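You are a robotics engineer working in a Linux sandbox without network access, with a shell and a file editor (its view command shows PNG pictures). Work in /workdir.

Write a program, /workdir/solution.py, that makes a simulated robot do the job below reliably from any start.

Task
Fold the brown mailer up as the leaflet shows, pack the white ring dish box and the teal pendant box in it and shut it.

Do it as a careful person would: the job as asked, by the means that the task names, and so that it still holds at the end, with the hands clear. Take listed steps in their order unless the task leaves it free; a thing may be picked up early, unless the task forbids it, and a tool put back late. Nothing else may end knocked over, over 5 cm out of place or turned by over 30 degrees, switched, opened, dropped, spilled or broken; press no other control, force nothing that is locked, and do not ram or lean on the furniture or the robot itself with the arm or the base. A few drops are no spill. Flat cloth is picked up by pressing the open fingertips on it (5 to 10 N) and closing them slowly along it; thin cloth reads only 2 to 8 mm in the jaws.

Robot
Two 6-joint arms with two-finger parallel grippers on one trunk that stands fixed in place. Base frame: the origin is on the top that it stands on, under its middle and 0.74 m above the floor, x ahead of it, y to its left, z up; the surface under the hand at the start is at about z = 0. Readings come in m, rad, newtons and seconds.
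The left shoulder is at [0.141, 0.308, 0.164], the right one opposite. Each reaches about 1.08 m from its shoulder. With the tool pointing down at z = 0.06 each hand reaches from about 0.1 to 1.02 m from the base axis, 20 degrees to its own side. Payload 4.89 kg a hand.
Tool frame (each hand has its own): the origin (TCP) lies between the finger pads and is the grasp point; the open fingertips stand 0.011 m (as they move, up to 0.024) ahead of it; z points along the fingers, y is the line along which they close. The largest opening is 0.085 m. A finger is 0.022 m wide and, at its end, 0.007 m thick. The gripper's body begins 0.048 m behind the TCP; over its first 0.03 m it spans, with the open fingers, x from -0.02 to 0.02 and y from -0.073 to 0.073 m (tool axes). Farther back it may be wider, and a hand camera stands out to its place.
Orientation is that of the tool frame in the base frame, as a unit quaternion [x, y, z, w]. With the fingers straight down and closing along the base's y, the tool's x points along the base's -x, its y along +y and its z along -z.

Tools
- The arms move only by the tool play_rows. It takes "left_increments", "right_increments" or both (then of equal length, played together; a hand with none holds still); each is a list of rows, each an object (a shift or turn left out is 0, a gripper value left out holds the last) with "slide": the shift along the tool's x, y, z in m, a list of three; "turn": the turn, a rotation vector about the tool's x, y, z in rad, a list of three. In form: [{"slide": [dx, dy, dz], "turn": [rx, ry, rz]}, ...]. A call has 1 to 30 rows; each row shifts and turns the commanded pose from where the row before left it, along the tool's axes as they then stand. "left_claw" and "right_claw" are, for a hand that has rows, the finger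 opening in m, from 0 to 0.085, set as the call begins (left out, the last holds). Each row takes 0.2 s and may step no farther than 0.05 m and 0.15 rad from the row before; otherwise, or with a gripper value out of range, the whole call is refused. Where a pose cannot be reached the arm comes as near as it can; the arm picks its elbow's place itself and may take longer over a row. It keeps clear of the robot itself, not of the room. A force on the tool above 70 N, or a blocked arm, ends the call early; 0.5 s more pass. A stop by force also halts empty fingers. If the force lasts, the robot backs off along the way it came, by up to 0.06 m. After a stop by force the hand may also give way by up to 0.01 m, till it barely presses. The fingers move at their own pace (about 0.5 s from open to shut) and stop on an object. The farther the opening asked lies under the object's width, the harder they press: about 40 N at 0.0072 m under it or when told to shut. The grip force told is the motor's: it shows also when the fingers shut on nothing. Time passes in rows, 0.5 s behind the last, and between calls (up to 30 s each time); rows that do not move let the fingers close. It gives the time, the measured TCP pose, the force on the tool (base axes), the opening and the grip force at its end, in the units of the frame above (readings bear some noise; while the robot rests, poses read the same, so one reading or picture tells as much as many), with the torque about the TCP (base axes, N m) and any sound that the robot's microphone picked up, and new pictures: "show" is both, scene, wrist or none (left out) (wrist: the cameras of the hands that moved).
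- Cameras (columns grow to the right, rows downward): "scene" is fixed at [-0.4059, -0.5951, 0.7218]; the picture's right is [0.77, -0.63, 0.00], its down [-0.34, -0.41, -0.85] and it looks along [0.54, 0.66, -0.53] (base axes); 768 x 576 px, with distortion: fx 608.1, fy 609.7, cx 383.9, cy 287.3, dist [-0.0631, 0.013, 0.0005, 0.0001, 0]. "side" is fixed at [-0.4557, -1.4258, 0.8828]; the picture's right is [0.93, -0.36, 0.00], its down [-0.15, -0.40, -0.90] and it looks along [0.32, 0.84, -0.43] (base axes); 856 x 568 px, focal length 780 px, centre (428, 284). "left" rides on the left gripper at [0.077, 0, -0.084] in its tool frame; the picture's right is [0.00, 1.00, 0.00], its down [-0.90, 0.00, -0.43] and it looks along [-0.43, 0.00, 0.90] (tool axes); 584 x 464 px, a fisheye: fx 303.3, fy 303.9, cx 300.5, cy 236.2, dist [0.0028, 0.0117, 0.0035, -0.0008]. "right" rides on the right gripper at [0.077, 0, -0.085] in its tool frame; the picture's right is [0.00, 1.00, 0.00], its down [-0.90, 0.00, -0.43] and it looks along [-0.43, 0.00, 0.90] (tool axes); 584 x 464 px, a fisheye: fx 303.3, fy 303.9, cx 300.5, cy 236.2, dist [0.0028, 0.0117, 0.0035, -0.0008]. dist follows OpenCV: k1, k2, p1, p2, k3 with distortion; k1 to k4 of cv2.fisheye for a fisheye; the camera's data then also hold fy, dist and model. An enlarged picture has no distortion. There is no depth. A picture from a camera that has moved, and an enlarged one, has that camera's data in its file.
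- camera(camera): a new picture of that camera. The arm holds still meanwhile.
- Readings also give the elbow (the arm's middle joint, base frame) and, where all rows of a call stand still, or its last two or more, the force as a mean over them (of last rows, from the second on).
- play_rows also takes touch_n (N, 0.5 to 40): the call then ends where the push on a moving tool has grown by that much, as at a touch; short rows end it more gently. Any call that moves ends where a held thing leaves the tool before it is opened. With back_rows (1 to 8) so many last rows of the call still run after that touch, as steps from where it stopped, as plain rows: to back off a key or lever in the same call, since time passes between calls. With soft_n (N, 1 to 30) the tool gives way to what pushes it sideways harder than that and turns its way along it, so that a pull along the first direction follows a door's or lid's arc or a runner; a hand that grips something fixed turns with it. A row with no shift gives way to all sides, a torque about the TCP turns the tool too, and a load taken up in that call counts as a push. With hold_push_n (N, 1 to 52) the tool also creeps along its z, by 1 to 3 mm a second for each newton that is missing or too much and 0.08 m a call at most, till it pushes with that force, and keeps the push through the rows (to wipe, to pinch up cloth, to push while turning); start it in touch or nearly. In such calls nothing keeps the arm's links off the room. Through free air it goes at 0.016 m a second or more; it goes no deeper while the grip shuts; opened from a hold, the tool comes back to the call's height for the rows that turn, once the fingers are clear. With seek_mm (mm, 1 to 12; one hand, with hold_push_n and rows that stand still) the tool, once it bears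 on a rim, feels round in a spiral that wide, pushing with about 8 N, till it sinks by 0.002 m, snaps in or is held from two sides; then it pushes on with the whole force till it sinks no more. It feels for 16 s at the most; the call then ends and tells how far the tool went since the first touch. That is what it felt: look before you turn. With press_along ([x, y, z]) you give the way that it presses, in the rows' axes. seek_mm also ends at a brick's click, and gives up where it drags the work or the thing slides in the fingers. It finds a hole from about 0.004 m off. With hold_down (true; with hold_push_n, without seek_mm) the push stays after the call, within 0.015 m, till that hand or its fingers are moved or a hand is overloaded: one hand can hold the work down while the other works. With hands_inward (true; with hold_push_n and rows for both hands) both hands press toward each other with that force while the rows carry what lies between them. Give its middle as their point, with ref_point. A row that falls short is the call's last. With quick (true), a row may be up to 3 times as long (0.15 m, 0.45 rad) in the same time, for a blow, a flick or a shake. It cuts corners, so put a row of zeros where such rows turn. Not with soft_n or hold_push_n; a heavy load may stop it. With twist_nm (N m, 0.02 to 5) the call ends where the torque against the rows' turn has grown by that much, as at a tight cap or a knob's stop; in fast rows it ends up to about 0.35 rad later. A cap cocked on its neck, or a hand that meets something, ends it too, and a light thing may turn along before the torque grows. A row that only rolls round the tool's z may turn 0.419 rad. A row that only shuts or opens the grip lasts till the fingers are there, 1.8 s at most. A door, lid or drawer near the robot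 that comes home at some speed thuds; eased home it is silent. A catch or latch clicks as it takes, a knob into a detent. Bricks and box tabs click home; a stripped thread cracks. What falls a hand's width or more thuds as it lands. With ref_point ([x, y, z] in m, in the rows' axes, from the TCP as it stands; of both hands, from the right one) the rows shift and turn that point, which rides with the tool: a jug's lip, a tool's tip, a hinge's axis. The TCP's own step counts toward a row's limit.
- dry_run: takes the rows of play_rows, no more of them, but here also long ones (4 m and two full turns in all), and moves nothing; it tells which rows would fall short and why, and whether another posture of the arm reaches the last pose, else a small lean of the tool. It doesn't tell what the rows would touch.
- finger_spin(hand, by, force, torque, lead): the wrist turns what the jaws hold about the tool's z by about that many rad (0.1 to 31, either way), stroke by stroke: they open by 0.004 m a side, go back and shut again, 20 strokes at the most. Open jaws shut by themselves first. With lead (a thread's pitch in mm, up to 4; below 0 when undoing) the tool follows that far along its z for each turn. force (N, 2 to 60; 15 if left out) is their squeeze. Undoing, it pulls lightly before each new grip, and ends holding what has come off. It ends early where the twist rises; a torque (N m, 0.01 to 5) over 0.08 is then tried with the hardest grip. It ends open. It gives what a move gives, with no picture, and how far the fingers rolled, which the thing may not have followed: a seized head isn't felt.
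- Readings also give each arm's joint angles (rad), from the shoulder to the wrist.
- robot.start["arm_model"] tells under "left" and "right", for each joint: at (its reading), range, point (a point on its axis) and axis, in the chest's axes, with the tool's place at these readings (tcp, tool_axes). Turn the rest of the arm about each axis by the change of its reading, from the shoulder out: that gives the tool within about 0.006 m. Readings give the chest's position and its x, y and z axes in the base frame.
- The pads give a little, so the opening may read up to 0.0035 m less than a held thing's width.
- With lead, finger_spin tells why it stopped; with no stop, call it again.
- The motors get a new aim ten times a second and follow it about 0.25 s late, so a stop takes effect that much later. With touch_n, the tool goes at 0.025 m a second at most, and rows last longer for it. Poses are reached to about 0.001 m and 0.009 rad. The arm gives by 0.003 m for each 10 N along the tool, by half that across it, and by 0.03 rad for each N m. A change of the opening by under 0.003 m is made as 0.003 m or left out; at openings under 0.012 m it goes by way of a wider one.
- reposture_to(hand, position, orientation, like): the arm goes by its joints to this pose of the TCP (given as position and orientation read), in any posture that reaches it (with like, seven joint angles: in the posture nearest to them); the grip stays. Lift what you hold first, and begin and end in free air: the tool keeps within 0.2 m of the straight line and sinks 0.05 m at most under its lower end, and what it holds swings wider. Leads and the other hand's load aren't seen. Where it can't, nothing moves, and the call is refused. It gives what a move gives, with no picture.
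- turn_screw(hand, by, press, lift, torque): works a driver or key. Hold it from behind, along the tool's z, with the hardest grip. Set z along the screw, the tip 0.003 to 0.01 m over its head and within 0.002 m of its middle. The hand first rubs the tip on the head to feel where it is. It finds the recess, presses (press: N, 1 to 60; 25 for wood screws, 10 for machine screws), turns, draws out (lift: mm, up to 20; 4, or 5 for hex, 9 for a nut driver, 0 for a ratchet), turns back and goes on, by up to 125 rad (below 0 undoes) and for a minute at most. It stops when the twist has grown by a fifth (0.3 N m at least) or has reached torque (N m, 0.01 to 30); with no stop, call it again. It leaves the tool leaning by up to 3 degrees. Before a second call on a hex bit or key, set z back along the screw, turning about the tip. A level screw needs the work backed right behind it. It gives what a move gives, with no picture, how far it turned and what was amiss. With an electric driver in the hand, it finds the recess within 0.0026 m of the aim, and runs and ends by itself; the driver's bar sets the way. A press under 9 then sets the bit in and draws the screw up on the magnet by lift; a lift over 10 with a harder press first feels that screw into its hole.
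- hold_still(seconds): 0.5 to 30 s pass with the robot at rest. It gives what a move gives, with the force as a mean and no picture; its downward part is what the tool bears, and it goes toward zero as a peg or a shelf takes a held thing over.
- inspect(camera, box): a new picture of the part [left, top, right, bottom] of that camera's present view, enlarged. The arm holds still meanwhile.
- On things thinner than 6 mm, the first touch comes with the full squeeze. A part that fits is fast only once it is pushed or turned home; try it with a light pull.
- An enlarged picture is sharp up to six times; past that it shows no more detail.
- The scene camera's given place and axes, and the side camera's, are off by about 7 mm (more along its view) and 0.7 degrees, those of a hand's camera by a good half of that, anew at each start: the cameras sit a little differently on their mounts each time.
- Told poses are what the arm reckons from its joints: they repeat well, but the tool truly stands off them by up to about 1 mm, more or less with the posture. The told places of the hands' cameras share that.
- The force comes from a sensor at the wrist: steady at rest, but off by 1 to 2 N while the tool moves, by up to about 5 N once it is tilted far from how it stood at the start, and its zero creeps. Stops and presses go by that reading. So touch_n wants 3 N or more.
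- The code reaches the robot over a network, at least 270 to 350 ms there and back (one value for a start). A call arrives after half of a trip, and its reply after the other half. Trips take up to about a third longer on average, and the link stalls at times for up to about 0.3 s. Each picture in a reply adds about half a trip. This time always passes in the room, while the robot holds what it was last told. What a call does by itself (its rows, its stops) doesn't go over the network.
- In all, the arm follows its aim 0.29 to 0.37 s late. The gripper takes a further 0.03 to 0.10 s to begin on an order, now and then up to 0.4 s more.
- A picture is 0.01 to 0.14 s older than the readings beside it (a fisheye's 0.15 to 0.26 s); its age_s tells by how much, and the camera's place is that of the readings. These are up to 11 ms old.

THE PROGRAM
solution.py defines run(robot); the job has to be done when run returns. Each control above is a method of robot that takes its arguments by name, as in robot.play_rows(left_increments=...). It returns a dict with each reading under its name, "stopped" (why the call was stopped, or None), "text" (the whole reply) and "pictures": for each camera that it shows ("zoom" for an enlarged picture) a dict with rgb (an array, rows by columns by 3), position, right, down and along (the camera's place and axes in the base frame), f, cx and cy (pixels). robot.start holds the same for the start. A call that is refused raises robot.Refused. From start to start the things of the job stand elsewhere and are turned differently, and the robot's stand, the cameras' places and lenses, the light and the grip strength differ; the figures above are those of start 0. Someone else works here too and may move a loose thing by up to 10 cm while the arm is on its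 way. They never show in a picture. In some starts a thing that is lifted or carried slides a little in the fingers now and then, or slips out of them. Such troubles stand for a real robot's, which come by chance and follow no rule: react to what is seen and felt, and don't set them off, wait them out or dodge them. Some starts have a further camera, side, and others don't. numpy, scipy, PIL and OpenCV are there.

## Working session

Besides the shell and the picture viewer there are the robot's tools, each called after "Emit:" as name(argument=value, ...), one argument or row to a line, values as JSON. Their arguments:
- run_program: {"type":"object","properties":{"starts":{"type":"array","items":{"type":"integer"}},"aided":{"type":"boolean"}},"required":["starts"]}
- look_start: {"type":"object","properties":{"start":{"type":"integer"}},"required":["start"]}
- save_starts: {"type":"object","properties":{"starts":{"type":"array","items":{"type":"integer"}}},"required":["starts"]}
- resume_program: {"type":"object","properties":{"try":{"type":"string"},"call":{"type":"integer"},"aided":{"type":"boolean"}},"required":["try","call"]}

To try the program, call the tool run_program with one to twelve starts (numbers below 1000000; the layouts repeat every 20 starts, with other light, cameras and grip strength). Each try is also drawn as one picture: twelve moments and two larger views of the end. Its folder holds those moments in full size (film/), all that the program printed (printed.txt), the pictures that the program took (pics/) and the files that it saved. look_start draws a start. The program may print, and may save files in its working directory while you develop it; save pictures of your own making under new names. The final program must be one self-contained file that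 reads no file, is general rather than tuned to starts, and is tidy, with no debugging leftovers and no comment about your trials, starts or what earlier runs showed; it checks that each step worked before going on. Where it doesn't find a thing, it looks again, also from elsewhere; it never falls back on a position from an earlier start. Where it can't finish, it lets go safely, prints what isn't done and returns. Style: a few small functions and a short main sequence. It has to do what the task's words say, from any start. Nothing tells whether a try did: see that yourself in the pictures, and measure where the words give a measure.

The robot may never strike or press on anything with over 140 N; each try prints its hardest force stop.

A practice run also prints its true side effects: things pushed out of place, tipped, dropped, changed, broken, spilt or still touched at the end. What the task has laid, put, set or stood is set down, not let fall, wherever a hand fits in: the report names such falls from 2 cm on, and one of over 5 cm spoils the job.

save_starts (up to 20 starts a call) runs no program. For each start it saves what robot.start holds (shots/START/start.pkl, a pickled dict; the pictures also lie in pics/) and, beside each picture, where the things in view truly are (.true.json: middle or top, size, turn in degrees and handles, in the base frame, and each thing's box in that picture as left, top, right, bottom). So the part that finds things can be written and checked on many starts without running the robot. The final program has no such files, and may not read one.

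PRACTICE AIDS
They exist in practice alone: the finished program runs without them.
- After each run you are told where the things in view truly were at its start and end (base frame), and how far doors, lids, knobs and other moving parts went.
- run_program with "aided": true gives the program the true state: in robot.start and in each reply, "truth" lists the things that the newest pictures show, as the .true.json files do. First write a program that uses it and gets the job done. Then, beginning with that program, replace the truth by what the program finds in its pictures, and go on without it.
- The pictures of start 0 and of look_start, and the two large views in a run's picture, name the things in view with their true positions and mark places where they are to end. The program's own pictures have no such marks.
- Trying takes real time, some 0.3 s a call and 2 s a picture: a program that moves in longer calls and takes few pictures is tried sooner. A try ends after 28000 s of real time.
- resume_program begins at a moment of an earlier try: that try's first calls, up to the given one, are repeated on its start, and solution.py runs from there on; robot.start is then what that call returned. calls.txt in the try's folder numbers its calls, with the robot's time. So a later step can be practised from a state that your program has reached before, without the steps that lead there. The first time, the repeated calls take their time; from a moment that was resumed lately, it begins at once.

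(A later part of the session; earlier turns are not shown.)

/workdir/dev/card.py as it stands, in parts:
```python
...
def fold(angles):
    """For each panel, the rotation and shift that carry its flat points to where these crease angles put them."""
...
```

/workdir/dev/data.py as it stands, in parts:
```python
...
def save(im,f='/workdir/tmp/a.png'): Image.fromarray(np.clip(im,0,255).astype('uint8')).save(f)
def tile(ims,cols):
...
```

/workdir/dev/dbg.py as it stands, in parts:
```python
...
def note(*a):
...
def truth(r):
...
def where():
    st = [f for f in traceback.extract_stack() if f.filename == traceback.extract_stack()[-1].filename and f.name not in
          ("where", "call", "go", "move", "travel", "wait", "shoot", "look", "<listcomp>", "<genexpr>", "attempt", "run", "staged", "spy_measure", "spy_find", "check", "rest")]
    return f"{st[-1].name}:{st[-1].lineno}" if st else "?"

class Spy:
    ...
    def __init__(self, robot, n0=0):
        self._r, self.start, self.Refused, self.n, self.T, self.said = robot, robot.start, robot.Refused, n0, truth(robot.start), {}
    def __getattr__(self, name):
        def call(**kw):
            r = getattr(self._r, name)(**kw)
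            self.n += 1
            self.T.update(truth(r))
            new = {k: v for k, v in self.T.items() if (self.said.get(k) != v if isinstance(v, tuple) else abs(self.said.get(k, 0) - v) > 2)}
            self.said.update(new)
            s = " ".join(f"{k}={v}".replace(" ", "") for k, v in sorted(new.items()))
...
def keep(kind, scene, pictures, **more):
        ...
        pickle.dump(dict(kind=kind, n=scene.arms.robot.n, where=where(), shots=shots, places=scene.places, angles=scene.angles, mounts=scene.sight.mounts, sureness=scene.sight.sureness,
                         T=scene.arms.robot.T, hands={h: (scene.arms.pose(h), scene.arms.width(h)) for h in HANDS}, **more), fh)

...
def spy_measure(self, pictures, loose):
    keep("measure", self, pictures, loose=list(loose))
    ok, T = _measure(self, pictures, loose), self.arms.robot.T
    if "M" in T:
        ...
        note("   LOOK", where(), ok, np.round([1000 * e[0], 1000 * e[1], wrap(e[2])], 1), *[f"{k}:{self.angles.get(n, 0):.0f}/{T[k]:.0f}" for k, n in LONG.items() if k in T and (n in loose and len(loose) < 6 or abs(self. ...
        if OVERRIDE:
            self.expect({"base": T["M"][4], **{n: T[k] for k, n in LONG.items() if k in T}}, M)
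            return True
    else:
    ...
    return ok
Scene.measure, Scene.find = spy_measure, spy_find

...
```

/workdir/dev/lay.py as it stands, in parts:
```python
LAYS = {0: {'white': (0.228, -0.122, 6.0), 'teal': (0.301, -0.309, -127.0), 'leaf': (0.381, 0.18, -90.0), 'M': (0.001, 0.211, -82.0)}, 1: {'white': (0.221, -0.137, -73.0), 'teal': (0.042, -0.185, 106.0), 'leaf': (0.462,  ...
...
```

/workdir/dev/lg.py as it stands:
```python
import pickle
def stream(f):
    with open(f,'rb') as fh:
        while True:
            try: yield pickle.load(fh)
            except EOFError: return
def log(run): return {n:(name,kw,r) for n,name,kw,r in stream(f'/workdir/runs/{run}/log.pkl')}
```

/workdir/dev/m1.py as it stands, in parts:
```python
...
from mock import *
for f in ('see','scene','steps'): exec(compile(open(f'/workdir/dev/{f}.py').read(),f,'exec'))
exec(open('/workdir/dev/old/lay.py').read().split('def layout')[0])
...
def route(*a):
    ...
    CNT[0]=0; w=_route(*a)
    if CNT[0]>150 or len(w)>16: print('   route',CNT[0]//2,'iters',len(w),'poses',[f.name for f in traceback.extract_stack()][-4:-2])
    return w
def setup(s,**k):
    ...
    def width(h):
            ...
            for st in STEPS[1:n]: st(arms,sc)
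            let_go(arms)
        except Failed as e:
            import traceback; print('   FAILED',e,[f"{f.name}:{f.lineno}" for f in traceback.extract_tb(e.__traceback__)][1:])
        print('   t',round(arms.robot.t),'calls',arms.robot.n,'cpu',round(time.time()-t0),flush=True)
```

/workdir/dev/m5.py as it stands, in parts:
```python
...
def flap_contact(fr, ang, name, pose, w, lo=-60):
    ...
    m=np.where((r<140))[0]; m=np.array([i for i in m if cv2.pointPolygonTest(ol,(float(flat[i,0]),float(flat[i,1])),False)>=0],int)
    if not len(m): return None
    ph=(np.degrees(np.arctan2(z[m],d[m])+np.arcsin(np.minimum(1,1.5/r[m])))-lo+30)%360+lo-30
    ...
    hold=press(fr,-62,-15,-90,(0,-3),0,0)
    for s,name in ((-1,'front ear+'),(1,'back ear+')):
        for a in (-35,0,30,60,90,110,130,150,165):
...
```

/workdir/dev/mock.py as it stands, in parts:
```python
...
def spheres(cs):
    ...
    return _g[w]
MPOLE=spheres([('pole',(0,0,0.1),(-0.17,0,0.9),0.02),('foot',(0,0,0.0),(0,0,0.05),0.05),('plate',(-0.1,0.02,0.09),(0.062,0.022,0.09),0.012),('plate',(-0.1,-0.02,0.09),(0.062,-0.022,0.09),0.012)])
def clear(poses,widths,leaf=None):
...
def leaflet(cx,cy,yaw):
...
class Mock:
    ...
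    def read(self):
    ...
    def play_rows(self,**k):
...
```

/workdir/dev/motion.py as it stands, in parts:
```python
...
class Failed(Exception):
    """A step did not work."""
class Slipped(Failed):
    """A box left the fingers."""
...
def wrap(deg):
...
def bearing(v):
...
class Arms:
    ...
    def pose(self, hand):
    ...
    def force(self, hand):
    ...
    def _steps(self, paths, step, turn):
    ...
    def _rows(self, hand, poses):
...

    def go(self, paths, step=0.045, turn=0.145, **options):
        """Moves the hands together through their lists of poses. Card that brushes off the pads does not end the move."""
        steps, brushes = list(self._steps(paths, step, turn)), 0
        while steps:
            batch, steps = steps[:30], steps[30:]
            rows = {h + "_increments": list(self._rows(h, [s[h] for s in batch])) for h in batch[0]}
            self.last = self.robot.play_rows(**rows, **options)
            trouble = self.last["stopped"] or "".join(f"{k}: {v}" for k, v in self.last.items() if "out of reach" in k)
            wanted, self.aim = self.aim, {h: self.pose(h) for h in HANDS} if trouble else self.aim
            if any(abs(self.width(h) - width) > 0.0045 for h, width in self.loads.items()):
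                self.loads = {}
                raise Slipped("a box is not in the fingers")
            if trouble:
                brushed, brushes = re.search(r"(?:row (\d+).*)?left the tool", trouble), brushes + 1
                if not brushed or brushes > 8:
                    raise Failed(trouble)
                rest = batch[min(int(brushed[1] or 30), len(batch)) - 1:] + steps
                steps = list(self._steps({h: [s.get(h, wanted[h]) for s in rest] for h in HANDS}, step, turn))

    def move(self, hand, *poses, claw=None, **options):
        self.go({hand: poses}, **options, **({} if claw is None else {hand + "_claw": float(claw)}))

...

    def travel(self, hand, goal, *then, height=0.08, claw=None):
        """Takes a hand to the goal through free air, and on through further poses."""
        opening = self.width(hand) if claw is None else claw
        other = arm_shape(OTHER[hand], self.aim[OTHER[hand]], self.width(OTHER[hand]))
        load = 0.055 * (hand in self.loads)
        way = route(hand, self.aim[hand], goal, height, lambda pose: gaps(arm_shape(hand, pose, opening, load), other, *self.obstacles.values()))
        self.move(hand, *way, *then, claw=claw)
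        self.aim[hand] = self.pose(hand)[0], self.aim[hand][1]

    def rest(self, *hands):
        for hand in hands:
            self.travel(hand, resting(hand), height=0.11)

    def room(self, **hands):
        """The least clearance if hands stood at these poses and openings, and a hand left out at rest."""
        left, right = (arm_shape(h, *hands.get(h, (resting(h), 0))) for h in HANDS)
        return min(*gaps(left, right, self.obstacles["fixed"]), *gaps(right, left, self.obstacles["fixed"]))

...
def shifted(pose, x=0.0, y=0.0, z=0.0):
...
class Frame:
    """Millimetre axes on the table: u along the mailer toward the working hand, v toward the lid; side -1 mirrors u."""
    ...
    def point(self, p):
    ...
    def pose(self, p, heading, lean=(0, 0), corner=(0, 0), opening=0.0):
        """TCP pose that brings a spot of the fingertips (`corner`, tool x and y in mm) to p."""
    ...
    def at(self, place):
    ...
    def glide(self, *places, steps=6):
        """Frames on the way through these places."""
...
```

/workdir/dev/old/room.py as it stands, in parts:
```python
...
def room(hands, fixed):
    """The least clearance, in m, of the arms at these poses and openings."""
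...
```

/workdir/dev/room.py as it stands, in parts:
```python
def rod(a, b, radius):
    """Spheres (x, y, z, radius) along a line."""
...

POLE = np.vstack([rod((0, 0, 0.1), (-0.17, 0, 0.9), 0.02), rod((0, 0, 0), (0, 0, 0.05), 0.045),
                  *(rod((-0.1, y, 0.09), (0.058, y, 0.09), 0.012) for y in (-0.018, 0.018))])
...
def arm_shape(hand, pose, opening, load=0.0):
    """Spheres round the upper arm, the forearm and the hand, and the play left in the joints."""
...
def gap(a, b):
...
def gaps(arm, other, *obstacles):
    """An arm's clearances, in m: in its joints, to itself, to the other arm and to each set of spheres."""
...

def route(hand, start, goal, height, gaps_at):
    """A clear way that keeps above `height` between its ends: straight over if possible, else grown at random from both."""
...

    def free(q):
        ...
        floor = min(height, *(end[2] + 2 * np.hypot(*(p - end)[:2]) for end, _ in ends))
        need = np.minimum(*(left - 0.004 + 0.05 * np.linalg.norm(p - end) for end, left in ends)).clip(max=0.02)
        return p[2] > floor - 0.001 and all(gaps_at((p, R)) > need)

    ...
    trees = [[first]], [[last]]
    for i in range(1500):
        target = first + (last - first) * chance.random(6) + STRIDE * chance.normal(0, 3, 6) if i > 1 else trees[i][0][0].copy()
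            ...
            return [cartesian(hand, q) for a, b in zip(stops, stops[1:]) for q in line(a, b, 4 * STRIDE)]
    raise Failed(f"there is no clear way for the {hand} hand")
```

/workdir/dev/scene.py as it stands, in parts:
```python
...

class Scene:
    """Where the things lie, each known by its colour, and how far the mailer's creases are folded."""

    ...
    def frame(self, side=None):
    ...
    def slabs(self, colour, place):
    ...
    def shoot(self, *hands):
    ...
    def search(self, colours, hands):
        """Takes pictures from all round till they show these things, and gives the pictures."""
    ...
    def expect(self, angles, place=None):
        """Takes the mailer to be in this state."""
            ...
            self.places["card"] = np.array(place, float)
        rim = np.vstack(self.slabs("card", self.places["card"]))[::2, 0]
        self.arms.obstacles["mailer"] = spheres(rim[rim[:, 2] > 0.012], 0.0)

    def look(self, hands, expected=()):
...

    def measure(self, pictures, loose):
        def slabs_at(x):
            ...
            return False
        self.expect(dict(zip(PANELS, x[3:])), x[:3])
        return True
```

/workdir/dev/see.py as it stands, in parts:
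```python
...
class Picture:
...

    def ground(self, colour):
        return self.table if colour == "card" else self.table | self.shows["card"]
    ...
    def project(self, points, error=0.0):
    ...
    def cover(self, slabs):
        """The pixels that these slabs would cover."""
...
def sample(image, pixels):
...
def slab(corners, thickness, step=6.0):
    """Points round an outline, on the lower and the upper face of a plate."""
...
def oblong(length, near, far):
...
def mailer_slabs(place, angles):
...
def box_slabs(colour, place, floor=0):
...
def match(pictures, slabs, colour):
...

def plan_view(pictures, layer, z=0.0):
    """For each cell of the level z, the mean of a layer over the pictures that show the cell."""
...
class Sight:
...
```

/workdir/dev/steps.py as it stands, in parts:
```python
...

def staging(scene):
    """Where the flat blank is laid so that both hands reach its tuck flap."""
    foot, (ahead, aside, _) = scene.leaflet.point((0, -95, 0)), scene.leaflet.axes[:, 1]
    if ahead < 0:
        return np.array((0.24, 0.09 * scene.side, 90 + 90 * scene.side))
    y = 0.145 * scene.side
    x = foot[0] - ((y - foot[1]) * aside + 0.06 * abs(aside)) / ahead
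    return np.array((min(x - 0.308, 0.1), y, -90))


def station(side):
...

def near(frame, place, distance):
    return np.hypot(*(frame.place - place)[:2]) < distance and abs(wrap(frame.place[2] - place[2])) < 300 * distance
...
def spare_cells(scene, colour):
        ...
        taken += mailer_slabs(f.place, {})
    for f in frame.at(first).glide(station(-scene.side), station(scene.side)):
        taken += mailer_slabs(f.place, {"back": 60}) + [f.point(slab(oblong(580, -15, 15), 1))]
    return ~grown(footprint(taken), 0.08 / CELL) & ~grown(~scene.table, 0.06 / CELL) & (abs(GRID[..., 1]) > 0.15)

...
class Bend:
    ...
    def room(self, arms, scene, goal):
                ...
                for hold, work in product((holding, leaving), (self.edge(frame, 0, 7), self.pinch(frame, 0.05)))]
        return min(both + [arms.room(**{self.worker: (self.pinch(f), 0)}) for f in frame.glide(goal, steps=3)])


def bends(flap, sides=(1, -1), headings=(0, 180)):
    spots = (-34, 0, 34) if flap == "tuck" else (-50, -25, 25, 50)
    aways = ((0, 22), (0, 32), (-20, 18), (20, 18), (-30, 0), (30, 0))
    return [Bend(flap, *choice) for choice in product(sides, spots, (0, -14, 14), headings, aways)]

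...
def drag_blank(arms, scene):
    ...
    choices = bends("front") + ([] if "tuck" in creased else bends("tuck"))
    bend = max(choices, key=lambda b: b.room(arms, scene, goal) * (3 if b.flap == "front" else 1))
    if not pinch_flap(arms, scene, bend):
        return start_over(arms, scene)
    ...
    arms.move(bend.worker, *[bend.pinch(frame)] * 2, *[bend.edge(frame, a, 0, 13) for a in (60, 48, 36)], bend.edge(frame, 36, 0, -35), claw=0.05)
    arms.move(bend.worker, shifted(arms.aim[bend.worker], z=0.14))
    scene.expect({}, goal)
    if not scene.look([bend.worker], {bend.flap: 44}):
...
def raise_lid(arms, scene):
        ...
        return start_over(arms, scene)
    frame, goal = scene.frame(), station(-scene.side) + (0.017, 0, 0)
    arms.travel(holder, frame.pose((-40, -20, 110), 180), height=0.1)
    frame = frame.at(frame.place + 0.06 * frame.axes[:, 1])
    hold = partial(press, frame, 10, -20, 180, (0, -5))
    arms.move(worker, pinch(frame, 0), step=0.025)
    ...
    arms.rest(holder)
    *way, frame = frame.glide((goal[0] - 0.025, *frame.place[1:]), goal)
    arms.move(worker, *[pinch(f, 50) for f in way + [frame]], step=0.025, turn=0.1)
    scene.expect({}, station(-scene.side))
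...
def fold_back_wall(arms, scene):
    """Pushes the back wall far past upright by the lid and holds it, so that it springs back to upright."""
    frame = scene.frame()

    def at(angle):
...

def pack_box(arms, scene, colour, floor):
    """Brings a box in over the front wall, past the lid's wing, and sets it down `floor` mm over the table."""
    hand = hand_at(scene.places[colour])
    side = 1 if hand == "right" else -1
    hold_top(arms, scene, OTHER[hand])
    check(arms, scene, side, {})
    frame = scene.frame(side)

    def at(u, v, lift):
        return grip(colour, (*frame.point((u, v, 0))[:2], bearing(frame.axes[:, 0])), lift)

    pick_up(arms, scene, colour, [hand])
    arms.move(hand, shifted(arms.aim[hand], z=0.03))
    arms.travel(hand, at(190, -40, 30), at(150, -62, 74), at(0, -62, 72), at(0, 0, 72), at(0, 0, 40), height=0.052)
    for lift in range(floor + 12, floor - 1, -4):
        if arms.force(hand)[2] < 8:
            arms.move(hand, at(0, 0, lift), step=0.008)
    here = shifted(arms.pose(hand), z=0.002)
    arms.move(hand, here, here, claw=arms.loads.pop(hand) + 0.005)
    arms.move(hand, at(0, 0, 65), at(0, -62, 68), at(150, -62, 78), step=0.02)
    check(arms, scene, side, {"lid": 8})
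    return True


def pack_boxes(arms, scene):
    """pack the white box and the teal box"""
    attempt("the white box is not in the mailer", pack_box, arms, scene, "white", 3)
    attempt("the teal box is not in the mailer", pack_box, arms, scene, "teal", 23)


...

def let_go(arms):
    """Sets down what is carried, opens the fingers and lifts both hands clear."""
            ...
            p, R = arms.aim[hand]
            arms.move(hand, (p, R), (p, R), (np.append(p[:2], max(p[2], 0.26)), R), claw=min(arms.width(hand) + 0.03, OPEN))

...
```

```bash
cd /workdir/dev && python3 - <<'EOF'
s=open('room.py').read()
s=s.replace("rod((0, 0, 0), (0, 0, 0.05), 0.045),","(0, 0, 0.07, 0.052),")
open('room.py','w').write(s)
s=open('mock.py').read()
s=s.replace("('foot',(0,0,0.0),(0,0,0.05),0.05)","('foot',(0,0,0.069),(0,0,0.07),0.052)")
open('mock.py','w').write(s)
EOF
cat > q1.py <<'EOF'
from m1 import *
def ears(place,angs=(45,85)):
    rim=np.vstack([s for a in angs for s in mailer_slabs(place,{'front':a})])[:,1]
    return gap(spheres(rim[rim[:,2]>0.012],0),POLE)
def stg(sc,y,yaw):
    foot,n=sc.leaflet.point((0,-95,0)),sc.leaflet.axes[:,1]
    c=Frame(0,y,yaw).point([(-60,308,0),(60,308,0)])
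    return np.array([min(((foot-c)@n/n[0]).min(),XM),y,yaw])
for s,XM in ((0,1),(12,1),(1,1),(5,1),(19,1),(19,.1)):
    arms,sc=setup(s); print(s,LAYS[s]['leaf'],sc.places['card'])
    for y in (.145,.17,.195):
        out=[]
        for yaw in (-90,-105,-120):
            g=sc.places['card']=stg(sc,y,yaw)
            lid=max(b.room(arms,sc,g) for b in bends('tuck',[1],[0]))
            fr=max(b.room(arms,sc,g) for b in bends('front',headings=[0,180])) if s in(1,5,19) else 0
            f=sc.frame(); f2=f.at(f.place+.06*f.axes[:,1])
            hold=max(arms.room(left=(press(f2,u,-20,180,(0,-5),0),0),right=(f2.pose((34,219,28),0,(0,6)),0)) for u in (10,30,50))
            tow=min(ears(k.place,[46]) for k in f.glide(f2.place,(.197,*f2.place[1:]),station(-1)))
            out.append(f"{yaw} x{g[0]:.3f} lid{1000*lid:.0f} fr{1000*fr:.0f} ear{1000*ears(g):.0f} hold{1000*hold:.0f} tow{1000*tow:.0f}")
        print('  ',y,' | '.join(out),flush=True)
EOF
OMP_NUM_THREADS=1 timeout 550 python3 q1.py
```

```text
0 (0.381, 0.18, -90.0) [  0.001   0.211 -82.   ]
   0.145 -90 x-0.022 lid11 fr0 ear24 hold15 tow-14 | -105 x-0.027 lid19 fr0 ear34 hold34 tow-10 | -120 x-0.011 lid12 fr0 ear52 hold33 tow3
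   0.17 -90 x-0.022 lid11 fr0 ear36 hold14 tow0 | -105 x-0.027 lid16 fr0 ear48 hold34 tow7 | -120 x-0.011 lid21 fr0 ear70 hold37 tow23
   0.195 -90 x-0.022 lid10 fr0 ear50 hold14 tow20 | -105 x-0.027 lid23 fr0 ear66 hold34 tow29 | -120 x-0.011 lid20 fr0 ear91 hold32 tow29
12 (0.441, 0.072, -86.0) [  0.055   0.204 -58.   ]
   0.145 -90 x0.028 lid16 fr0 ear-14 hold19 tow-14 | -105 x0.029 lid20 fr0 ear18 hold34 tow-9 | -120 x0.051 lid21 fr0 ear36 hold35 tow2
   0.17 -90 x0.027 lid16 fr0 ear0 hold20 tow-0 | -105 x0.027 lid27 fr0 ear33 hold29 tow8 | -120 x0.049 lid30 fr0 ear55 hold29 tow23
   0.195 -90 x0.025 lid15 fr0 ear21 hold19 tow20 | -105 x0.026 lid27 fr0 ear52 hold24 tow29 | -120 x0.048 lid36 fr0 ear76 hold21 tow29
1 (0.462, 0.022, -95.0) [   0.107    0.17  -126.   ]
   0.145 -90 x0.064 lid18 fr50 ear-23 hold16 tow-14 | -105 x0.062 lid24 fr50 ear-6 hold27 tow-9 | -120 x0.072 lid31 fr40 ear23 hold36 tow2
   0.17 -90 x0.066 lid17 fr50 ear-6 hold16 tow-0 | -105 x0.065 lid25 fr38 ear13 hold27 tow8 | -120 x0.074 lid31 fr39 ear43 hold39 tow23
   0.195 -90 x0.069 lid17 fr42 ear16 hold16 tow20 | -105 x0.067 lid25 fr50 ear35 hold22 tow29 | -120 x0.076 lid34 fr39 ear64 hold20 tow29
5 (0.508, 0.22, -99.0) [   0.113    0.191 -111.   ]
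   0.145 -90 x0.082 lid23 fr50 ear-14 hold17 tow-13 | -105 x0.083 lid19 fr43 ear-13 hold22 tow-6 | -120 x0.087 lid40 fr40 ear16 hold37 tow2
   0.17 -90 x0.086 lid23 fr50 ear-0 hold17 tow1 | -105 x0.087 lid18 fr40 ear9 hold21 tow13 | -120 x0.091 lid35 fr40 ear37 hold40 tow23
   0.195 -90 x0.090 lid23 fr47 ear20 hold18 tow22 | -105 x0.091 lid19 fr43 ear32 hold21 tow35 | -120 x0.095 lid40 fr33 ear60 hold21 tow29
19 (0.52, 0.223, -77.0) [   0.109    0.189 -107.   ]
   0.145 -90 x0.119 lid28 fr48 ear-2 hold31 tow5 | -105 x0.132 lid40 fr30 ear4 hold52 tow6 | -120 x0.167 lid40 fr41 ear30 hold70 tow23
   0.17 -90 x0.113 lid27 fr43 ear8 hold31 tow14 | -105 x0.127 lid40 fr50 ear20 hold52 tow22 | -120 x0.162 lid40 fr31 ear46 hold57 tow26
   0.195 -90 x0.107 lid27 fr47 ear24 hold27 tow28 | -105 x0.121 lid40 fr49 ear39 hold28 tow42 | -120 x0.156 lid40 fr9 ear66 hold32 tow29
19 (0.52, 0.223, -77.0) [   0.109    0.189 -107.   ]
   0.145 -90 x0.100 lid36 fr48 ear-11 hold47 tow-7 | -105 x0.100 lid40 fr37 ear-11 hold50 tow-3 | -120 x0.100 lid40 fr44 ear12 hold40 tow4
   0.17 -90 x0.100 lid33 fr46 ear3 hold42 tow7 | -105 x0.100 lid40 fr43 ear10 hold49 tow15 | -120 x0.100 lid40 fr40 ear35 hold42 tow24
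   0.195 -90 x0.100 lid33 fr48 ear22 hold25 tow25 | -105 x0.100 lid40 fr42 ear33 hold25 tow37 | -120 x0.100 lid40 fr30 ear59 hold22 tow29
```

```bash
cd /workdir/dev && cat >> data.py <<'EOF'
from lg import *
def looks(run,kind='measure'):
    out=[d for d in stream(f'/workdir/runs/{run}/looks.pkl') if d['kind']==kind]
    for d in out:
        d['sight']=S=Sight(); S.mounts,S.sureness=d['mounts'],d['sureness']
        d['shots']=[(h,{**s,'rgb':cv2.imdecode(s['rgb'],1)}) for h,s in d['shots']]
    return out
def pics(d): return [d['sight'].picture(h,s) for h,s in d['shots']]
def overlay(p,slabs,k=2,col=(255,255,0),im=None):
    im=cv2.resize(p.shot['rgb'],None,fx=k,fy=k,interpolation=cv2.INTER_CUBIC) if im is None else im
    for s in slabs:
        for q in (p.project(s[:,0])+.5)*k-.5: cv2.circle(im,tuple(int(round(x)) for x in np.clip(q,-99,9999)),0,col,-1)
    return im
EOF
cat > q1.py <<'EOF'
from data import *
L=looks('042_start7'); print([(d['n'],d['where']) for d in L])
ims=[pics(L[i])[0].shot['rgb'] for i in (7,9,13,14)]
save(tile([cv2.resize(im[:330,:440],None,fx=1.6,fy=1.6,interpolation=cv2.INTER_CUBIC) for im in ims],2))
EOF
OMP_NUM_THREADS=1 python3 q1.py
```

```text
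[(54, 'keep:1262'), (69, 'keep:1262'), (74, 'keep:1262'), (93, 'keep:1262'), (100, 'keep:1262'), (106, 'keep:1262'), (112, 'keep:1262'), (117, 'keep:1262'), (123, 'keep:1262'), (129, 'keep:1262'), (133, 'keep:1262'), (137, 'keep:1262'), (143, 'keep:1262'), (149, 'keep:1262'), (161, 'keep:1262')]
```

View /workdir/tmp/a.png

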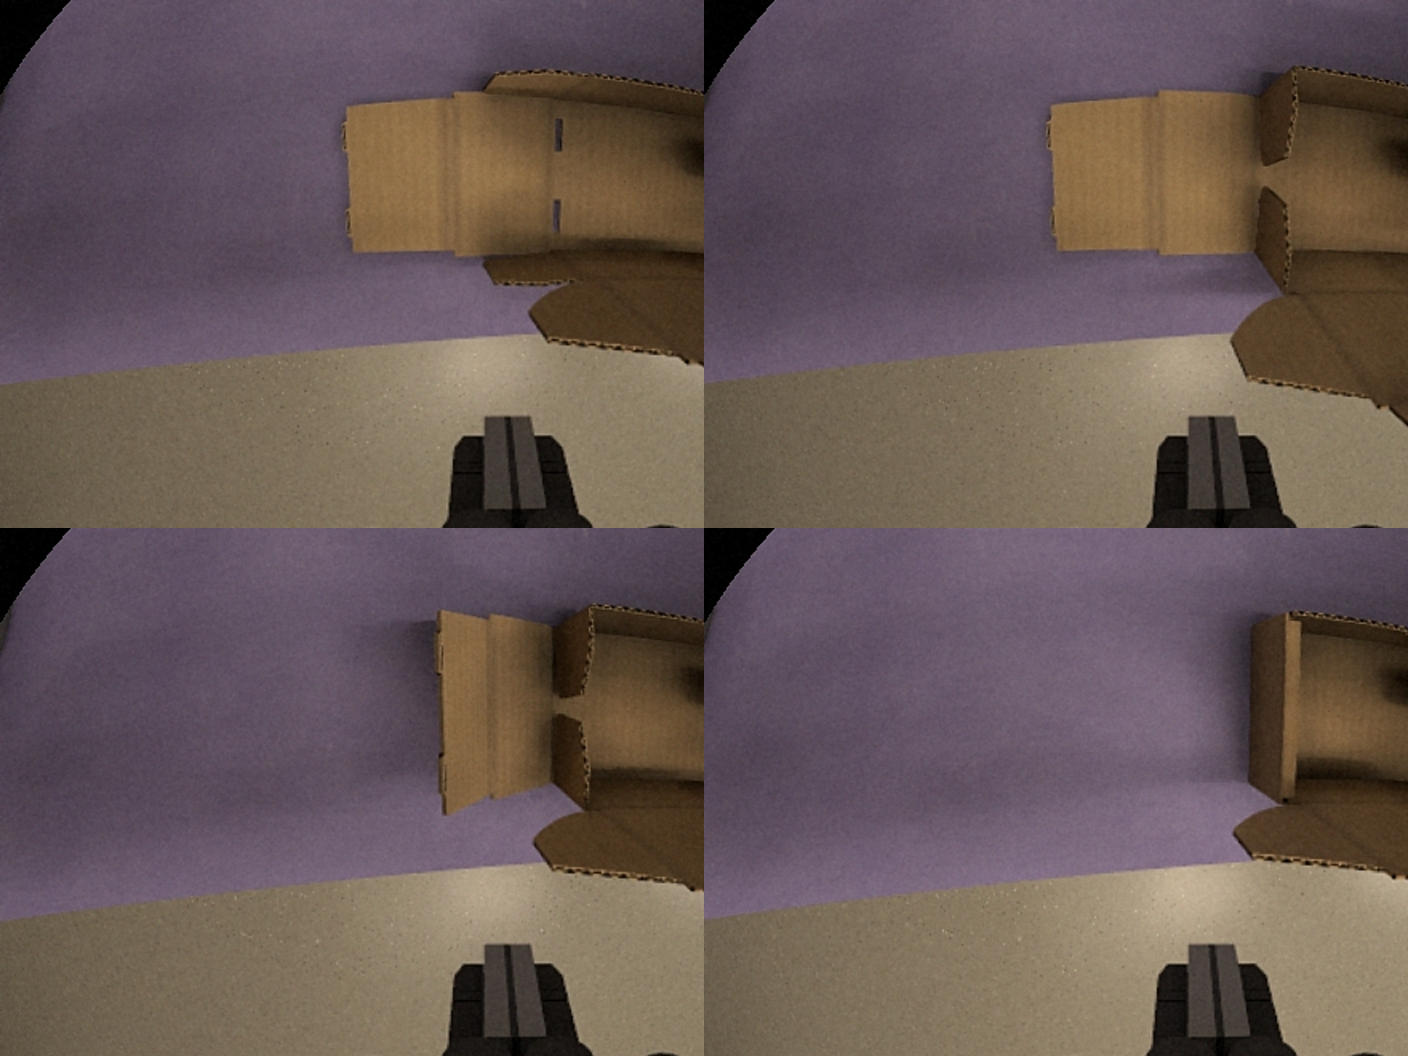

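```bash
cd /workdir/dev && cat > ed.py <<'EOF'
def sub(f,*pairs):
    s=open(f'/workdir/dev/{f}.py').read()
    for a,b in zip(pairs[::2],pairs[1::2]):
        assert s.count(a)==1,(f,s.count(a),a)
        s=s.replace(a,b)
    open(f'/workdir/dev/{f}.py','w').write(s)
def fun(f,name,text):
    """replace a whole def"""
    import ast
    s=open(f'/workdir/dev/{f}.py').read(); L=s.split('\n')
    (n,)=[n for n in ast.walk(ast.parse(s)) if isinstance(n,(ast.FunctionDef,ast.ClassDef)) and n.name==name]
    L[n.lineno-1:n.end_lineno+(0 if text else 1 if n.col_offset else 2)]=text.strip('\n').split('\n') if text else []
    open(f'/workdir/dev/{f}.py','w').write('\n'.join(L))
EOF
python3 - <<'EOF'
from ed import *
fun('motion','go','''
    def go(self, paths, step=0.045, turn=0.145, **options):
        """Moves the hands together through their lists of poses. Goes on if card brushes off a pad or a jolt stops the idle hand."""
        steps, halts = list(self._steps(paths, step, turn)), 0
        while steps:
            batch, steps = steps[:30], steps[30:]
            rows = {h + "_increments": list(self._rows(h, [s[h] for s in batch])) for h in batch[0]}
            self.last = self.robot.play_rows(**rows, **options)
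            trouble = self.last["stopped"] or "".join(f"{k}: {v}" for k, v in self.last.items() if "out of reach" in k)
            wanted, self.aim = self.aim, {h: self.pose(h) for h in HANDS} if trouble else self.aim
            if any(abs(self.width(h) - width) > 0.0045 for h, width in self.loads.items()):
                self.loads = {}
                self.go({h: [self.aim[h] if h in paths else wanted[h]] for h in HANDS})
                raise Slipped("a box is not in the fingers")
            if trouble:
                row, halts = re.search(r"row (\\d+)|$", trouble)[1] or 30, halts + 1
                if halts > 8 or not ("left the tool" in trouble or any(f"({h} hand)" in trouble for h in set(HANDS) - set(paths))):
                    raise Failed(trouble)
                rest = batch[min(int(row), len(batch)) - 1:] + steps
                steps = list(self._steps({h: [s.get(h, wanted[h]) for s in rest] for h in HANDS}, step, turn))
''')
fun('motion','travel','''
    def travel(self, hand, goal, *then, height=0.08, claw=None):
        """Takes a hand to the goal through free air, and on through further poses."""
        opening = self.width(hand) if claw is None else claw
        other = arm_shape(OTHER[hand], self.aim[OTHER[hand]], self.width(OTHER[hand]))

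        def gaps_at(pose):
            return gaps(arm_shape(hand, pose, opening, 0.055 * (hand in self.loads)), other, *self.obstacles.values())

        for margin in (0.02, 0.01, 0.003, -0.003):
            way = route(hand, self.aim[hand], goal, height, margin, gaps_at)
            if way:
                self.move(hand, *way, *then, claw=claw)
                self.aim[hand] = self.pose(hand)[0], self.aim[hand][1]
                return
        raise Failed(f"there is no clear way for the {hand} hand")
''')
sub('room','def route(hand, start, goal, height, gaps_at):','def route(hand, start, goal, height, margin, gaps_at):',
 '.clip(max=0.02)','.clip(max=margin)','range(1500)','range(700)',
 '''    raise Failed(f"there is no clear way for the {hand} hand")''','    return None')
fun('steps','staging','''
def staging(scene):
    """Where the flat blank is laid so that both hands reach its tuck flap, short of the leaflet."""
    foot, inward = scene.leaflet.point((0, -95, 0)), scene.leaflet.axes[:, 1]
    if inward[0] < 0:
        return np.array((0.24, 0.09 * scene.side, 90 + 90 * scene.side))
    frame = Frame(0, 0.18 * scene.side, -90 - 30 * scene.side)
    spare = (foot - frame.point([(u, TUCK_V + TUCK + 36, 0) for u in (-60, 60)])) @ inward / inward[0]
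    return frame.place + (min(*spare, 0.1), 0, 0)
''')
sub('steps','''def near(frame''','''def tow_path(scene, frame):
    """The way from the staging place round the trunk to the first station."""
    return frame.glide((0.197, frame.place[1], -90), station(-scene.side) + (0.017, 0, 0))


def near(frame''',
'''    for f in frame.at(first).glide(station(-scene.side), station(scene.side)):
        taken += mailer_slabs(f.place, {"back": 60}) + [f.point(slab(oblong(580, -15, 15), 1))]
''','''    for f in tow_path(scene, frame.at(first)):
        taken += mailer_slabs(f.place, {"back": 60})
    for f in (frame.at(station(side)) for side in (1, -1)):
        taken += mailer_slabs(f.place, {"back": 60}) + [f.point(slab(oblong(580, -15, 15), 1))]
''',
'''        return min(both + [arms.room(**{self.worker: (self.pinch(f), 0)}) for f in frame.glide(goal, steps=3)])
''','''        return min(both + [arms.room(**{self.worker: (self.pinch(f), 0)}) for f in frame.glide(goal, steps=3)])


def ear_room(frame, goal):
    """How far the front ears, once raised, would stay from the trunk on the way to the goal."""
    return min(gap(raised(f.place, {"front": angle}), POLE) for f in [frame, *frame.glide(goal)] for angle in (30, 55, 85))
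''',
'''    bend = max(choices, key=lambda b: b.room(arms, scene, goal) * (3 if b.flap == "front" else 1))
''','''    ears = ear_room(scene.frame(), goal) + 0.004
    bend = max(choices, key=lambda b: 3 * min(b.room(arms, scene, goal), ears) if b.flap == "front" else b.room(arms, scene, goal))
''',
'''    let_go(arms)
    arms.rest(*HANDS)
''','''    let_go(arms, 0.09)
    arms.rest(*HANDS[::-scene.side])
''',
'''    arms.move(bend.worker, shifted(arms.aim[bend.worker], z=0.14))
''','',
'''    frame, goal = scene.frame(), station(-scene.side) + (0.017, 0, 0)
''','''    frame = scene.frame()
''',
'''    *way, frame = frame.glide((goal[0] - 0.025, *frame.place[1:]), goal)
''','''    *way, frame = tow_path(scene, frame)
''',
'partial(press, frame, 10, -20, 180, (0, -5))','partial(press, frame, 40, -20, 180, (0, -5))',
'frame.pose((-40, -20, 110), 180)','frame.pose((0, -20, 110), 180)',
'def let_go(arms):','def let_go(arms, height):','max(p[2], 0.26)','max(p[2], height)','    let_go(arms)\n','    let_go(arms, 0.26)\n')
sub('scene','''class Scene:''','''def raised(place, angles):
    """Points on the rims of the mailer's panels that stand off the table."""
    rim = np.vstack(mailer_slabs(place, angles))[::2, 0]
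    return spheres(rim[rim[:, 2] > 0.012], 0.0)


class Scene:''','''        rim = np.vstack(self.slabs("card", self.places["card"]))[::2, 0]
        self.arms.obstacles["mailer"] = spheres(rim[rim[:, 2] > 0.012], 0.0)
''','''        self.arms.obstacles["mailer"] = raised(self.places["card"], self.angles)
''')
sub('m1','let_go(arms)','let_go(arms,.26)',"len(w)>16","len(w or [])>16","len(w),'poses'","a[4],len(w or []),'poses'")
EOF
cat > q1.py <<'EOF'
from m1 import *
for s in map(int,sys.argv[1:]):
    arms,sc=setup(s); goal=staging(sc)
    out=[]
    for flap in ('front','tuck'):
        b=max(bends(flap),key=lambda b:b.room(arms,sc,goal)); fr=sc.frame(b.side)
        out.append(f"{flap} {b.worker[0]} {1000*b.room(arms,sc,goal):.0f}")
    print(s,sc.places['card'],goal,*out,'ears',round(1000*ear_room(sc.frame(),sc.places['card'])),round(1000*ear_room(sc.frame(),goal)),flush=True)
EOF
export OMP_NUM_THREADS=1; python3 q1.py $(seq 0 9) > /tmp/a.txt & python3 q1.py $(seq 10 19) > /tmp/b.txt; wait; cat /tmp/a.txt /tmp/b.txt
```

```text
0 [  0.001   0.211 -82.   ] [  -0.011    0.18  -120.   ] front l 34 tuck l -4 ears 32 32
1 [   0.107    0.17  -126.   ] [   0.075    0.18  -120.   ] front l 33 tuck r 30 ears 49 49
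2 [  0.085   0.219 -72.   ] [   0.1     0.18 -120.  ] front l 24 tuck r 24 ears 37 27
3 [  0.115   0.229 -62.   ] [   0.091    0.18  -120.   ] front l 24 tuck r 21 ears 69 30
4 [  0.044   0.194 -98.   ] [   0.082    0.18  -120.   ] front l 49 tuck r 30 ears 29 29
5 [   0.113    0.191 -111.   ] [   0.093    0.18  -120.   ] front l 49 tuck r 7 ears 40 40
6 [   0.042    0.173 -101.   ] [   0.076    0.18  -120.   ] front l 34 tuck r 33 ears 19 19
7 [ 0.147 -0.157 90.   ] [ 0.24 -0.09  0.  ] front l 31 tuck r -23 ears 141 132
8 [ 0.242 -0.167 91.   ] [ 0.24 -0.09  0.  ] front r 35 tuck r -16 ears 232 132
9 [   0.072    0.168 -104.   ] [   0.1     0.18 -120.  ] front l 34 tuck r 40 ears 9 9
10 [  0.255  -0.167 125.   ] [ 0.24 -0.09  0.  ] front r 30 tuck r -48 ears 162 132
11 [  0.062   0.203 -81.   ] [   0.1     0.18 -120.  ] front l 28 tuck r 15 ears 16 16
12 [  0.055   0.204 -58.   ] [   0.049    0.18  -120.   ] front l 16 tuck r 3 ears 23 8
13 [ 0.174 -0.248 63.   ] [ 0.24 -0.09  0.  ] front r 24 tuck r -16 ears 258 132
14 [  0.047   0.175 -95.   ] [   0.069    0.18  -120.   ] front l 25 tuck l 14 ears 6 6
15 [   0.099   -0.203 -121.   ] [  0.051  -0.18  -60.   ] front r 22 tuck l 13 ears 44 16
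16 [  0.116   0.208 -75.   ] [   0.1     0.18 -120.  ] front l 35 tuck r 14 ears 44 28
17 [ 0.243 -0.191 87.   ] [ 0.24 -0.09  0.  ] front r 40 tuck r -16 ears 245 132
18 [  0.039   0.185 -73.   ] [   0.1     0.18 -120.  ] front l 11 tuck l 28 ears -4 -4
19 [   0.109    0.189 -107.   ] [   0.1     0.18 -120.  ] front l 42 tuck r 40 ears 32 32
```

```bash
cd /workdir/dev && python3 - <<'EOF'
from ed import *
sub('see','''    def ground(self, colour):''','''    def edges(self, points):
        """How sharply the brightness changes where these points appear; the cut edges of card stand out most."""
        fine, coarse = (cv2.GaussianBlur(np.log(np.float32(self.shot["rgb"][..., 0]) + 20), (0, 0), blur) for blur in (0.7, 1.6))
        return sample(cv2.GaussianBlur(abs(fine - coarse), (0, 0), 1.2) * self.rims["card"][0], self.project(points))

    def ground(self, colour):''',
'''def plan_view(''','''def flap_angle(pictures, place, angles, flap):
    """The angle at which a flap's rim lies on edges in the pictures, for flaps that are seen against other card."""
    trials = np.arange(-20, 130, 2.0)
    rims = [PLATES[flap].mean(1) @ R.T + t for R, t in (fold({**angles, flap: angle})[flap] for angle in trials)]
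    return trials[sum(picture.edges(Frame(*place).point(rims)).sum(1) for picture in pictures).argmax()]


def plan_view(''')
EOF
cat > q1.py <<'EOF'
from data import *
L=looks('042_start7')
for d,nx in zip(L[7:13],L[8:]):
    P=pics(d); place=nx['places']['card']+(0.001,0.001,0); A=nx['angles']; A={**A,'front':d['T']['F'],'back':d['T']['B']}
    for flap,k in (('back ear+','rbe'),('front ear+','rfe'),('wing+','rlw')):
        trials=np.arange(-20,130,10.)
        rims=[PLATES[flap].mean(1)@R.T+t for R,t in (fold({**A,flap:a})[flap] for a in trials)]
        print(d['n'],k,d['T'].get(k),flap_angle(P,place,A,flap),np.int32(1000*P[0].edges(Frame(*place).point(rims)).mean(1)))
EOF
OMP_NUM_THREADS=1 python3 q1.py
```

```text
117 rbe -6.8 -6.0 [13 25 29 19 15 12 12 13 13 16 14 15 19 14 12]
117 rfe -1.4 -4.0 [13 21 43 17 13 13 12 12 15 19 15 19 21 16 13]
117 rlw 1.1 2.0 [12 13 50 25 19 16 17 16 16 14 15 16 16 16 16]
123 rbe 89.5 90.0 [10 10 13 16 16 16 16 21 19 22 27 50 23 20 20]
123 rfe -1.3 -4.0 [13 24 35 12 13 12 12 11 14 19 15 16 20 14 12]
123 rlw 1.0 2.0 [11 12 40 19 11 11 14 18 15 15 16 17 17 15 11]
129 rbe 89.5 90.0 [12 12 20 16 17 16 17 21 19 21 25 57 30 23 23]
129 rfe 90.0 90.0 [ 9  9 18 17 15 15 18 17 18 18 23 49 31 21 20]
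129 rlw 1.0 0.0 [12 17 43 12 12 12 15 19 23 17 17 17 17 17 13]
133 rbe 89.5 90.0 [11 13 20 16 16 16 17 21 20 21 26 59 28 23 22]
133 rfe 90.0 90.0 [ 8  8 18 17 15 15 15 16 17 18 24 43 24 19 18]
133 rlw 1.0 -2.0 [11 16 42 11 11 11 12 16 23 16 16 16 17 15 11]
137 rbe 89.4 90.0 [23 21 26 24 25 27 33 29 29 29 35 64 41 33 31]
137 rfe 90.0 90.0 [ 9  9 20 19 16 17 17 17 17 19 26 45 26 21 20]
137 rlw 1.5 0.0 [12 17 55 13 12 18 15 21 27 14 13 13 14 15 15]
143 rbe 89.4 90.0 [23 24 23 24 25 25 31 31 29 31 34 66 46 34 31]
143 rfe 90.0 90.0 [ 9 16 20 16 16 19 19 19 21 22 29 50 29 21 20]
143 rlw 1.5 2.0 [11 13 49 18 14 17 17 23 30 15 14 15 15 15 14]
```

```bash
cd /workdir/dev && python3 - <<'EOF'
from ed import *
sub('scene','''        self.expect(dict(zip(PANELS, x[3:])), x[:3])
''','''        self.expect(dict(zip(PANELS, x[3:])), x[:3])
        self.expect({name: flap_angle(pictures, x[:3], self.angles, name) for name in loose if "ear" in name or "wing" in name})
''','''    def measure(self''','''    def holds(self, hand, colour, floor):
        """Tells whether a box is seen to lie in the mailer."""
        (picture,) = self.shoot(hand)
        inside = picture.cover([self.frame().point(slab(oblong(150, -48, 48), floor + BOXES[colour][2]))])
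        return picture.shows[colour][inside].sum() > 0.25 * picture.cover(box_slabs(colour, self.places["card"], floor)).sum()

    def measure(self''')
fun('steps','pack_box','''
def pack_box(arms, scene, colour, floor):
    """Brings a box in over the front wall, past the lid's wing, and sets it down `floor` mm over the table."""
    hand = hand_at(scene.places[colour])
    side = 1 if hand == "right" else -1
    hold_top(arms, scene, OTHER[hand])
    check(arms, scene, side, {})
    frame = scene.frame(side)

    def at(u, v, lift):
        return grip(colour, (*frame.point((u, v, 0))[:2], bearing(frame.axes[:, 0])), lift)

    try:
        pick_up(arms, scene, colour, [hand])
        arms.move(hand, shifted(arms.aim[hand], z=0.03))
        arms.travel(hand, at(190, -40, 30), at(150, -62, 80), at(0, -62, 78), at(0, 0, 72), at(0, 0, 40), height=0.052)
        for lift in range(floor + 12, floor - 1, -4):
            if arms.force(hand)[2] < 8:
                arms.move(hand, at(0, 0, lift), step=0.008)
    except Slipped:
        scene.places[colour][:2] = arms.aim[hand][0][:2]
    here = shifted(arms.pose(hand), z=0.002)
    arms.loads = {}
    arms.move(hand, here, here, claw=BOXES[colour][1] / 1000 + 0.005)
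    if abs(here[0][1] - frame.origin[1]) < 0.14:
        arms.move(hand, (np.append(here[0][:2], at(0, 0, 65)[0][2]), here[1]), at(0, -62, 68), at(150, -62, 78), step=0.02)
    check(arms, scene, side, {"lid": 8})
    return scene.holds(hand, colour, floor)
''')
sub('dbg','''            self.T.update(truth(r))
''','''            self.T.update(truth(r))
            self.fresh = {**(self.fresh if name == "camera" else {}), **truth(r)}
''','''truth(robot.start), {}
''','''truth(robot.start), {}
        self.fresh = {}
''','"spy_find", "check", "rest")','"spy_find", "spy_holds", "keep", "check", "rest")','T=scene.arms.robot.T, hands','T=scene.arms.robot.fresh, hands',
'''ok, T = _measure(self, pictures, loose), self.arms.robot.T''','''ok, T = _measure(self, pictures, loose), self.arms.robot.fresh''',
'''        if OVERRIDE:
''','''        if OVERRIDE and (not ok or np.hypot(*e[:2]) > .004 or abs(wrap(e[2])) > 2 or any(abs(self.angles.get(n, 0) - T[k]) > (15 if k in "T" or n not in loose else 7) for k, n in LONG.items() if k in T)):
            note("   OVERRIDDEN")
''','''Scene.measure, Scene.find = spy_measure, spy_find''','''def spy_holds(self, hand, colour, floor, _holds=Scene.holds):
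    pictures = self.shoot(hand); keep("holds", self, pictures, colour=colour, floor=floor)
    self.shoot = lambda h: pictures
    ok = _holds(self, hand, colour, floor); del self.shoot
    note("   HOLDS", colour, ok, self.arms.robot.T.get(colour))
    return ok
Scene.measure, Scene.find, Scene.holds = spy_measure, spy_find, spy_holds''')
EOF
export OMP_NUM_THREADS=1; python3 m1.py -3 0 1 2 3 4 5 6 7 8 9 > /tmp/a.txt 2>&1 & python3 m1.py -3 $(seq 10 19) > /tmp/b.txt 2>&1; wait; cat /tmp/a.txt /tmp/b.txt | cut -c1-170 | grep -v "park \|   t "
```

```text
0
  t=153 <genexpr>:5>raise_lid:268 | r leaf 7 follower@22/24
1
2
3
4
5
6
7
  t=11 park_box:103>pick_up:74 | l pole 1 follower/foot@2/2
8
9
10
11
12
13
14
15
16
17
18
19
```

```bash
cd /workdir && ./mk -o && cd dev && OMP_NUM_THREADS=1 python3 m2.py 5 2>&1 | tail -5; grep HOLDS ../tmp/smoke/notes.txt
```

```text
FAILED Failed('the blank could not be dragged into place') ['bring_blank:944']
#179 let_go:1240 t=369.4 L[0,0,0]w85.0 r[0,0,0]w85.0 
Stopped: Failed('the blank could not be dragged into place'). Not done: bring_; fold_w; fold_s; fold_w; pack_b; shut_m.
t 371 pics 62 cpu 70
```

```bash
cd /workdir && grep "LOOK\|FIND" tmp/smoke/notes.txt | cut -c1-200
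```

```text
   FIND search:615 card True [   0.114    0.191 -110.954] None
   FIND search:615 white True [ 0.22  -0.169 27.122] None
   FIND search:615 teal True [  0.179  -0.282 120.041] None
   FIND pick_up:728 white True [ 0.219 -0.169 27.093] None
   FIND park_box:776 white True [ 0.364 -0.328 89.908] None
   FIND pick_up:728 teal True [  0.179  -0.282 120.016] None
   FIND park_box:776 teal True [ 0.46  -0.232  0.556] None
   LOOK pinch_flap:860 False [   0.114    0.191 -110.954] F:0 B:0 L:0 T:0
   FIND search:615 card True [   0.115    0.191 -110.944] None
   LOOK start_over:878 True [   0.115    0.191 -110.948] F:1 B:1 L:-0 T:-0 rfe:2 rbe:0 rlw:0 row:0 rwt:-0 riw:-0 lfe:2 lbe:0 llw:0 low:0 lwt:-0 liw:-0
   LOOK pinch_flap:860 False [   0.115    0.191 -110.948] F:1 B:1 L:-0 T:-0
   FIND search:615 card True [   0.115    0.19  -110.939] None
   LOOK start_over:878 True [   0.115    0.19  -110.941] F:3 B:5 L:-3 T:-0 rfe:2 rbe:0 rlw:0 row:3 rwt:-1 riw:-2 lfe:2 lbe:0 llw:0 low:3 lwt:-2 liw:-1
   LOOK pinch_flap:860 False [   0.115    0.19  -110.941] F:3 B:5 L:-3 T:-0
   FIND search:615 card True [   0.116    0.19  -110.925] None
   LOOK start_over:878 True [   0.116    0.19  -110.915] F:5 B:7 L:-5 T:0 rfe:2 rbe:0 rlw:0 row:5 rwt:-4 riw:-4 lfe:2 lbe:0 llw:0 low:5 lwt:-2 liw:-4
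   LOOK pinch_flap:860 False [   0.116    0.19  -110.915] F:5 B:7 L:-5 T:0
   FIND search:615 card True [   0.117    0.19  -110.911] None
   LOOK start_over:878 True [   0.117    0.19  -110.897] F:8 B:9 L:-7 T:0 rfe:2 rbe:0 rlw:0 row:7 rwt:-4 riw:-4 lfe:2 lbe:0 llw:0 low:6 lwt:-3 liw:-4
```

```bash
cd /workdir/dev && cat > q1.py <<'EOF'
from data import *
d=looks('../tmp/smoke')[0]; P=pics(d)
S=mailer_slabs(d['places']['card'],d['angles'])
print([match([p],S,'card') for p in P])
e=looks('042_start5')[2]; Q=pics(e)
save(tile([overlay(p,S,1) for p in P]+[overlay(p,mailer_slabs(e['places']['card'],e['angles']),1) for p in Q],2))
EOF
OMP_NUM_THREADS=1 python3 q1.py
```

```text
[np.float64(0.9879802026867782), np.float64(0.9887690925426774)]
```

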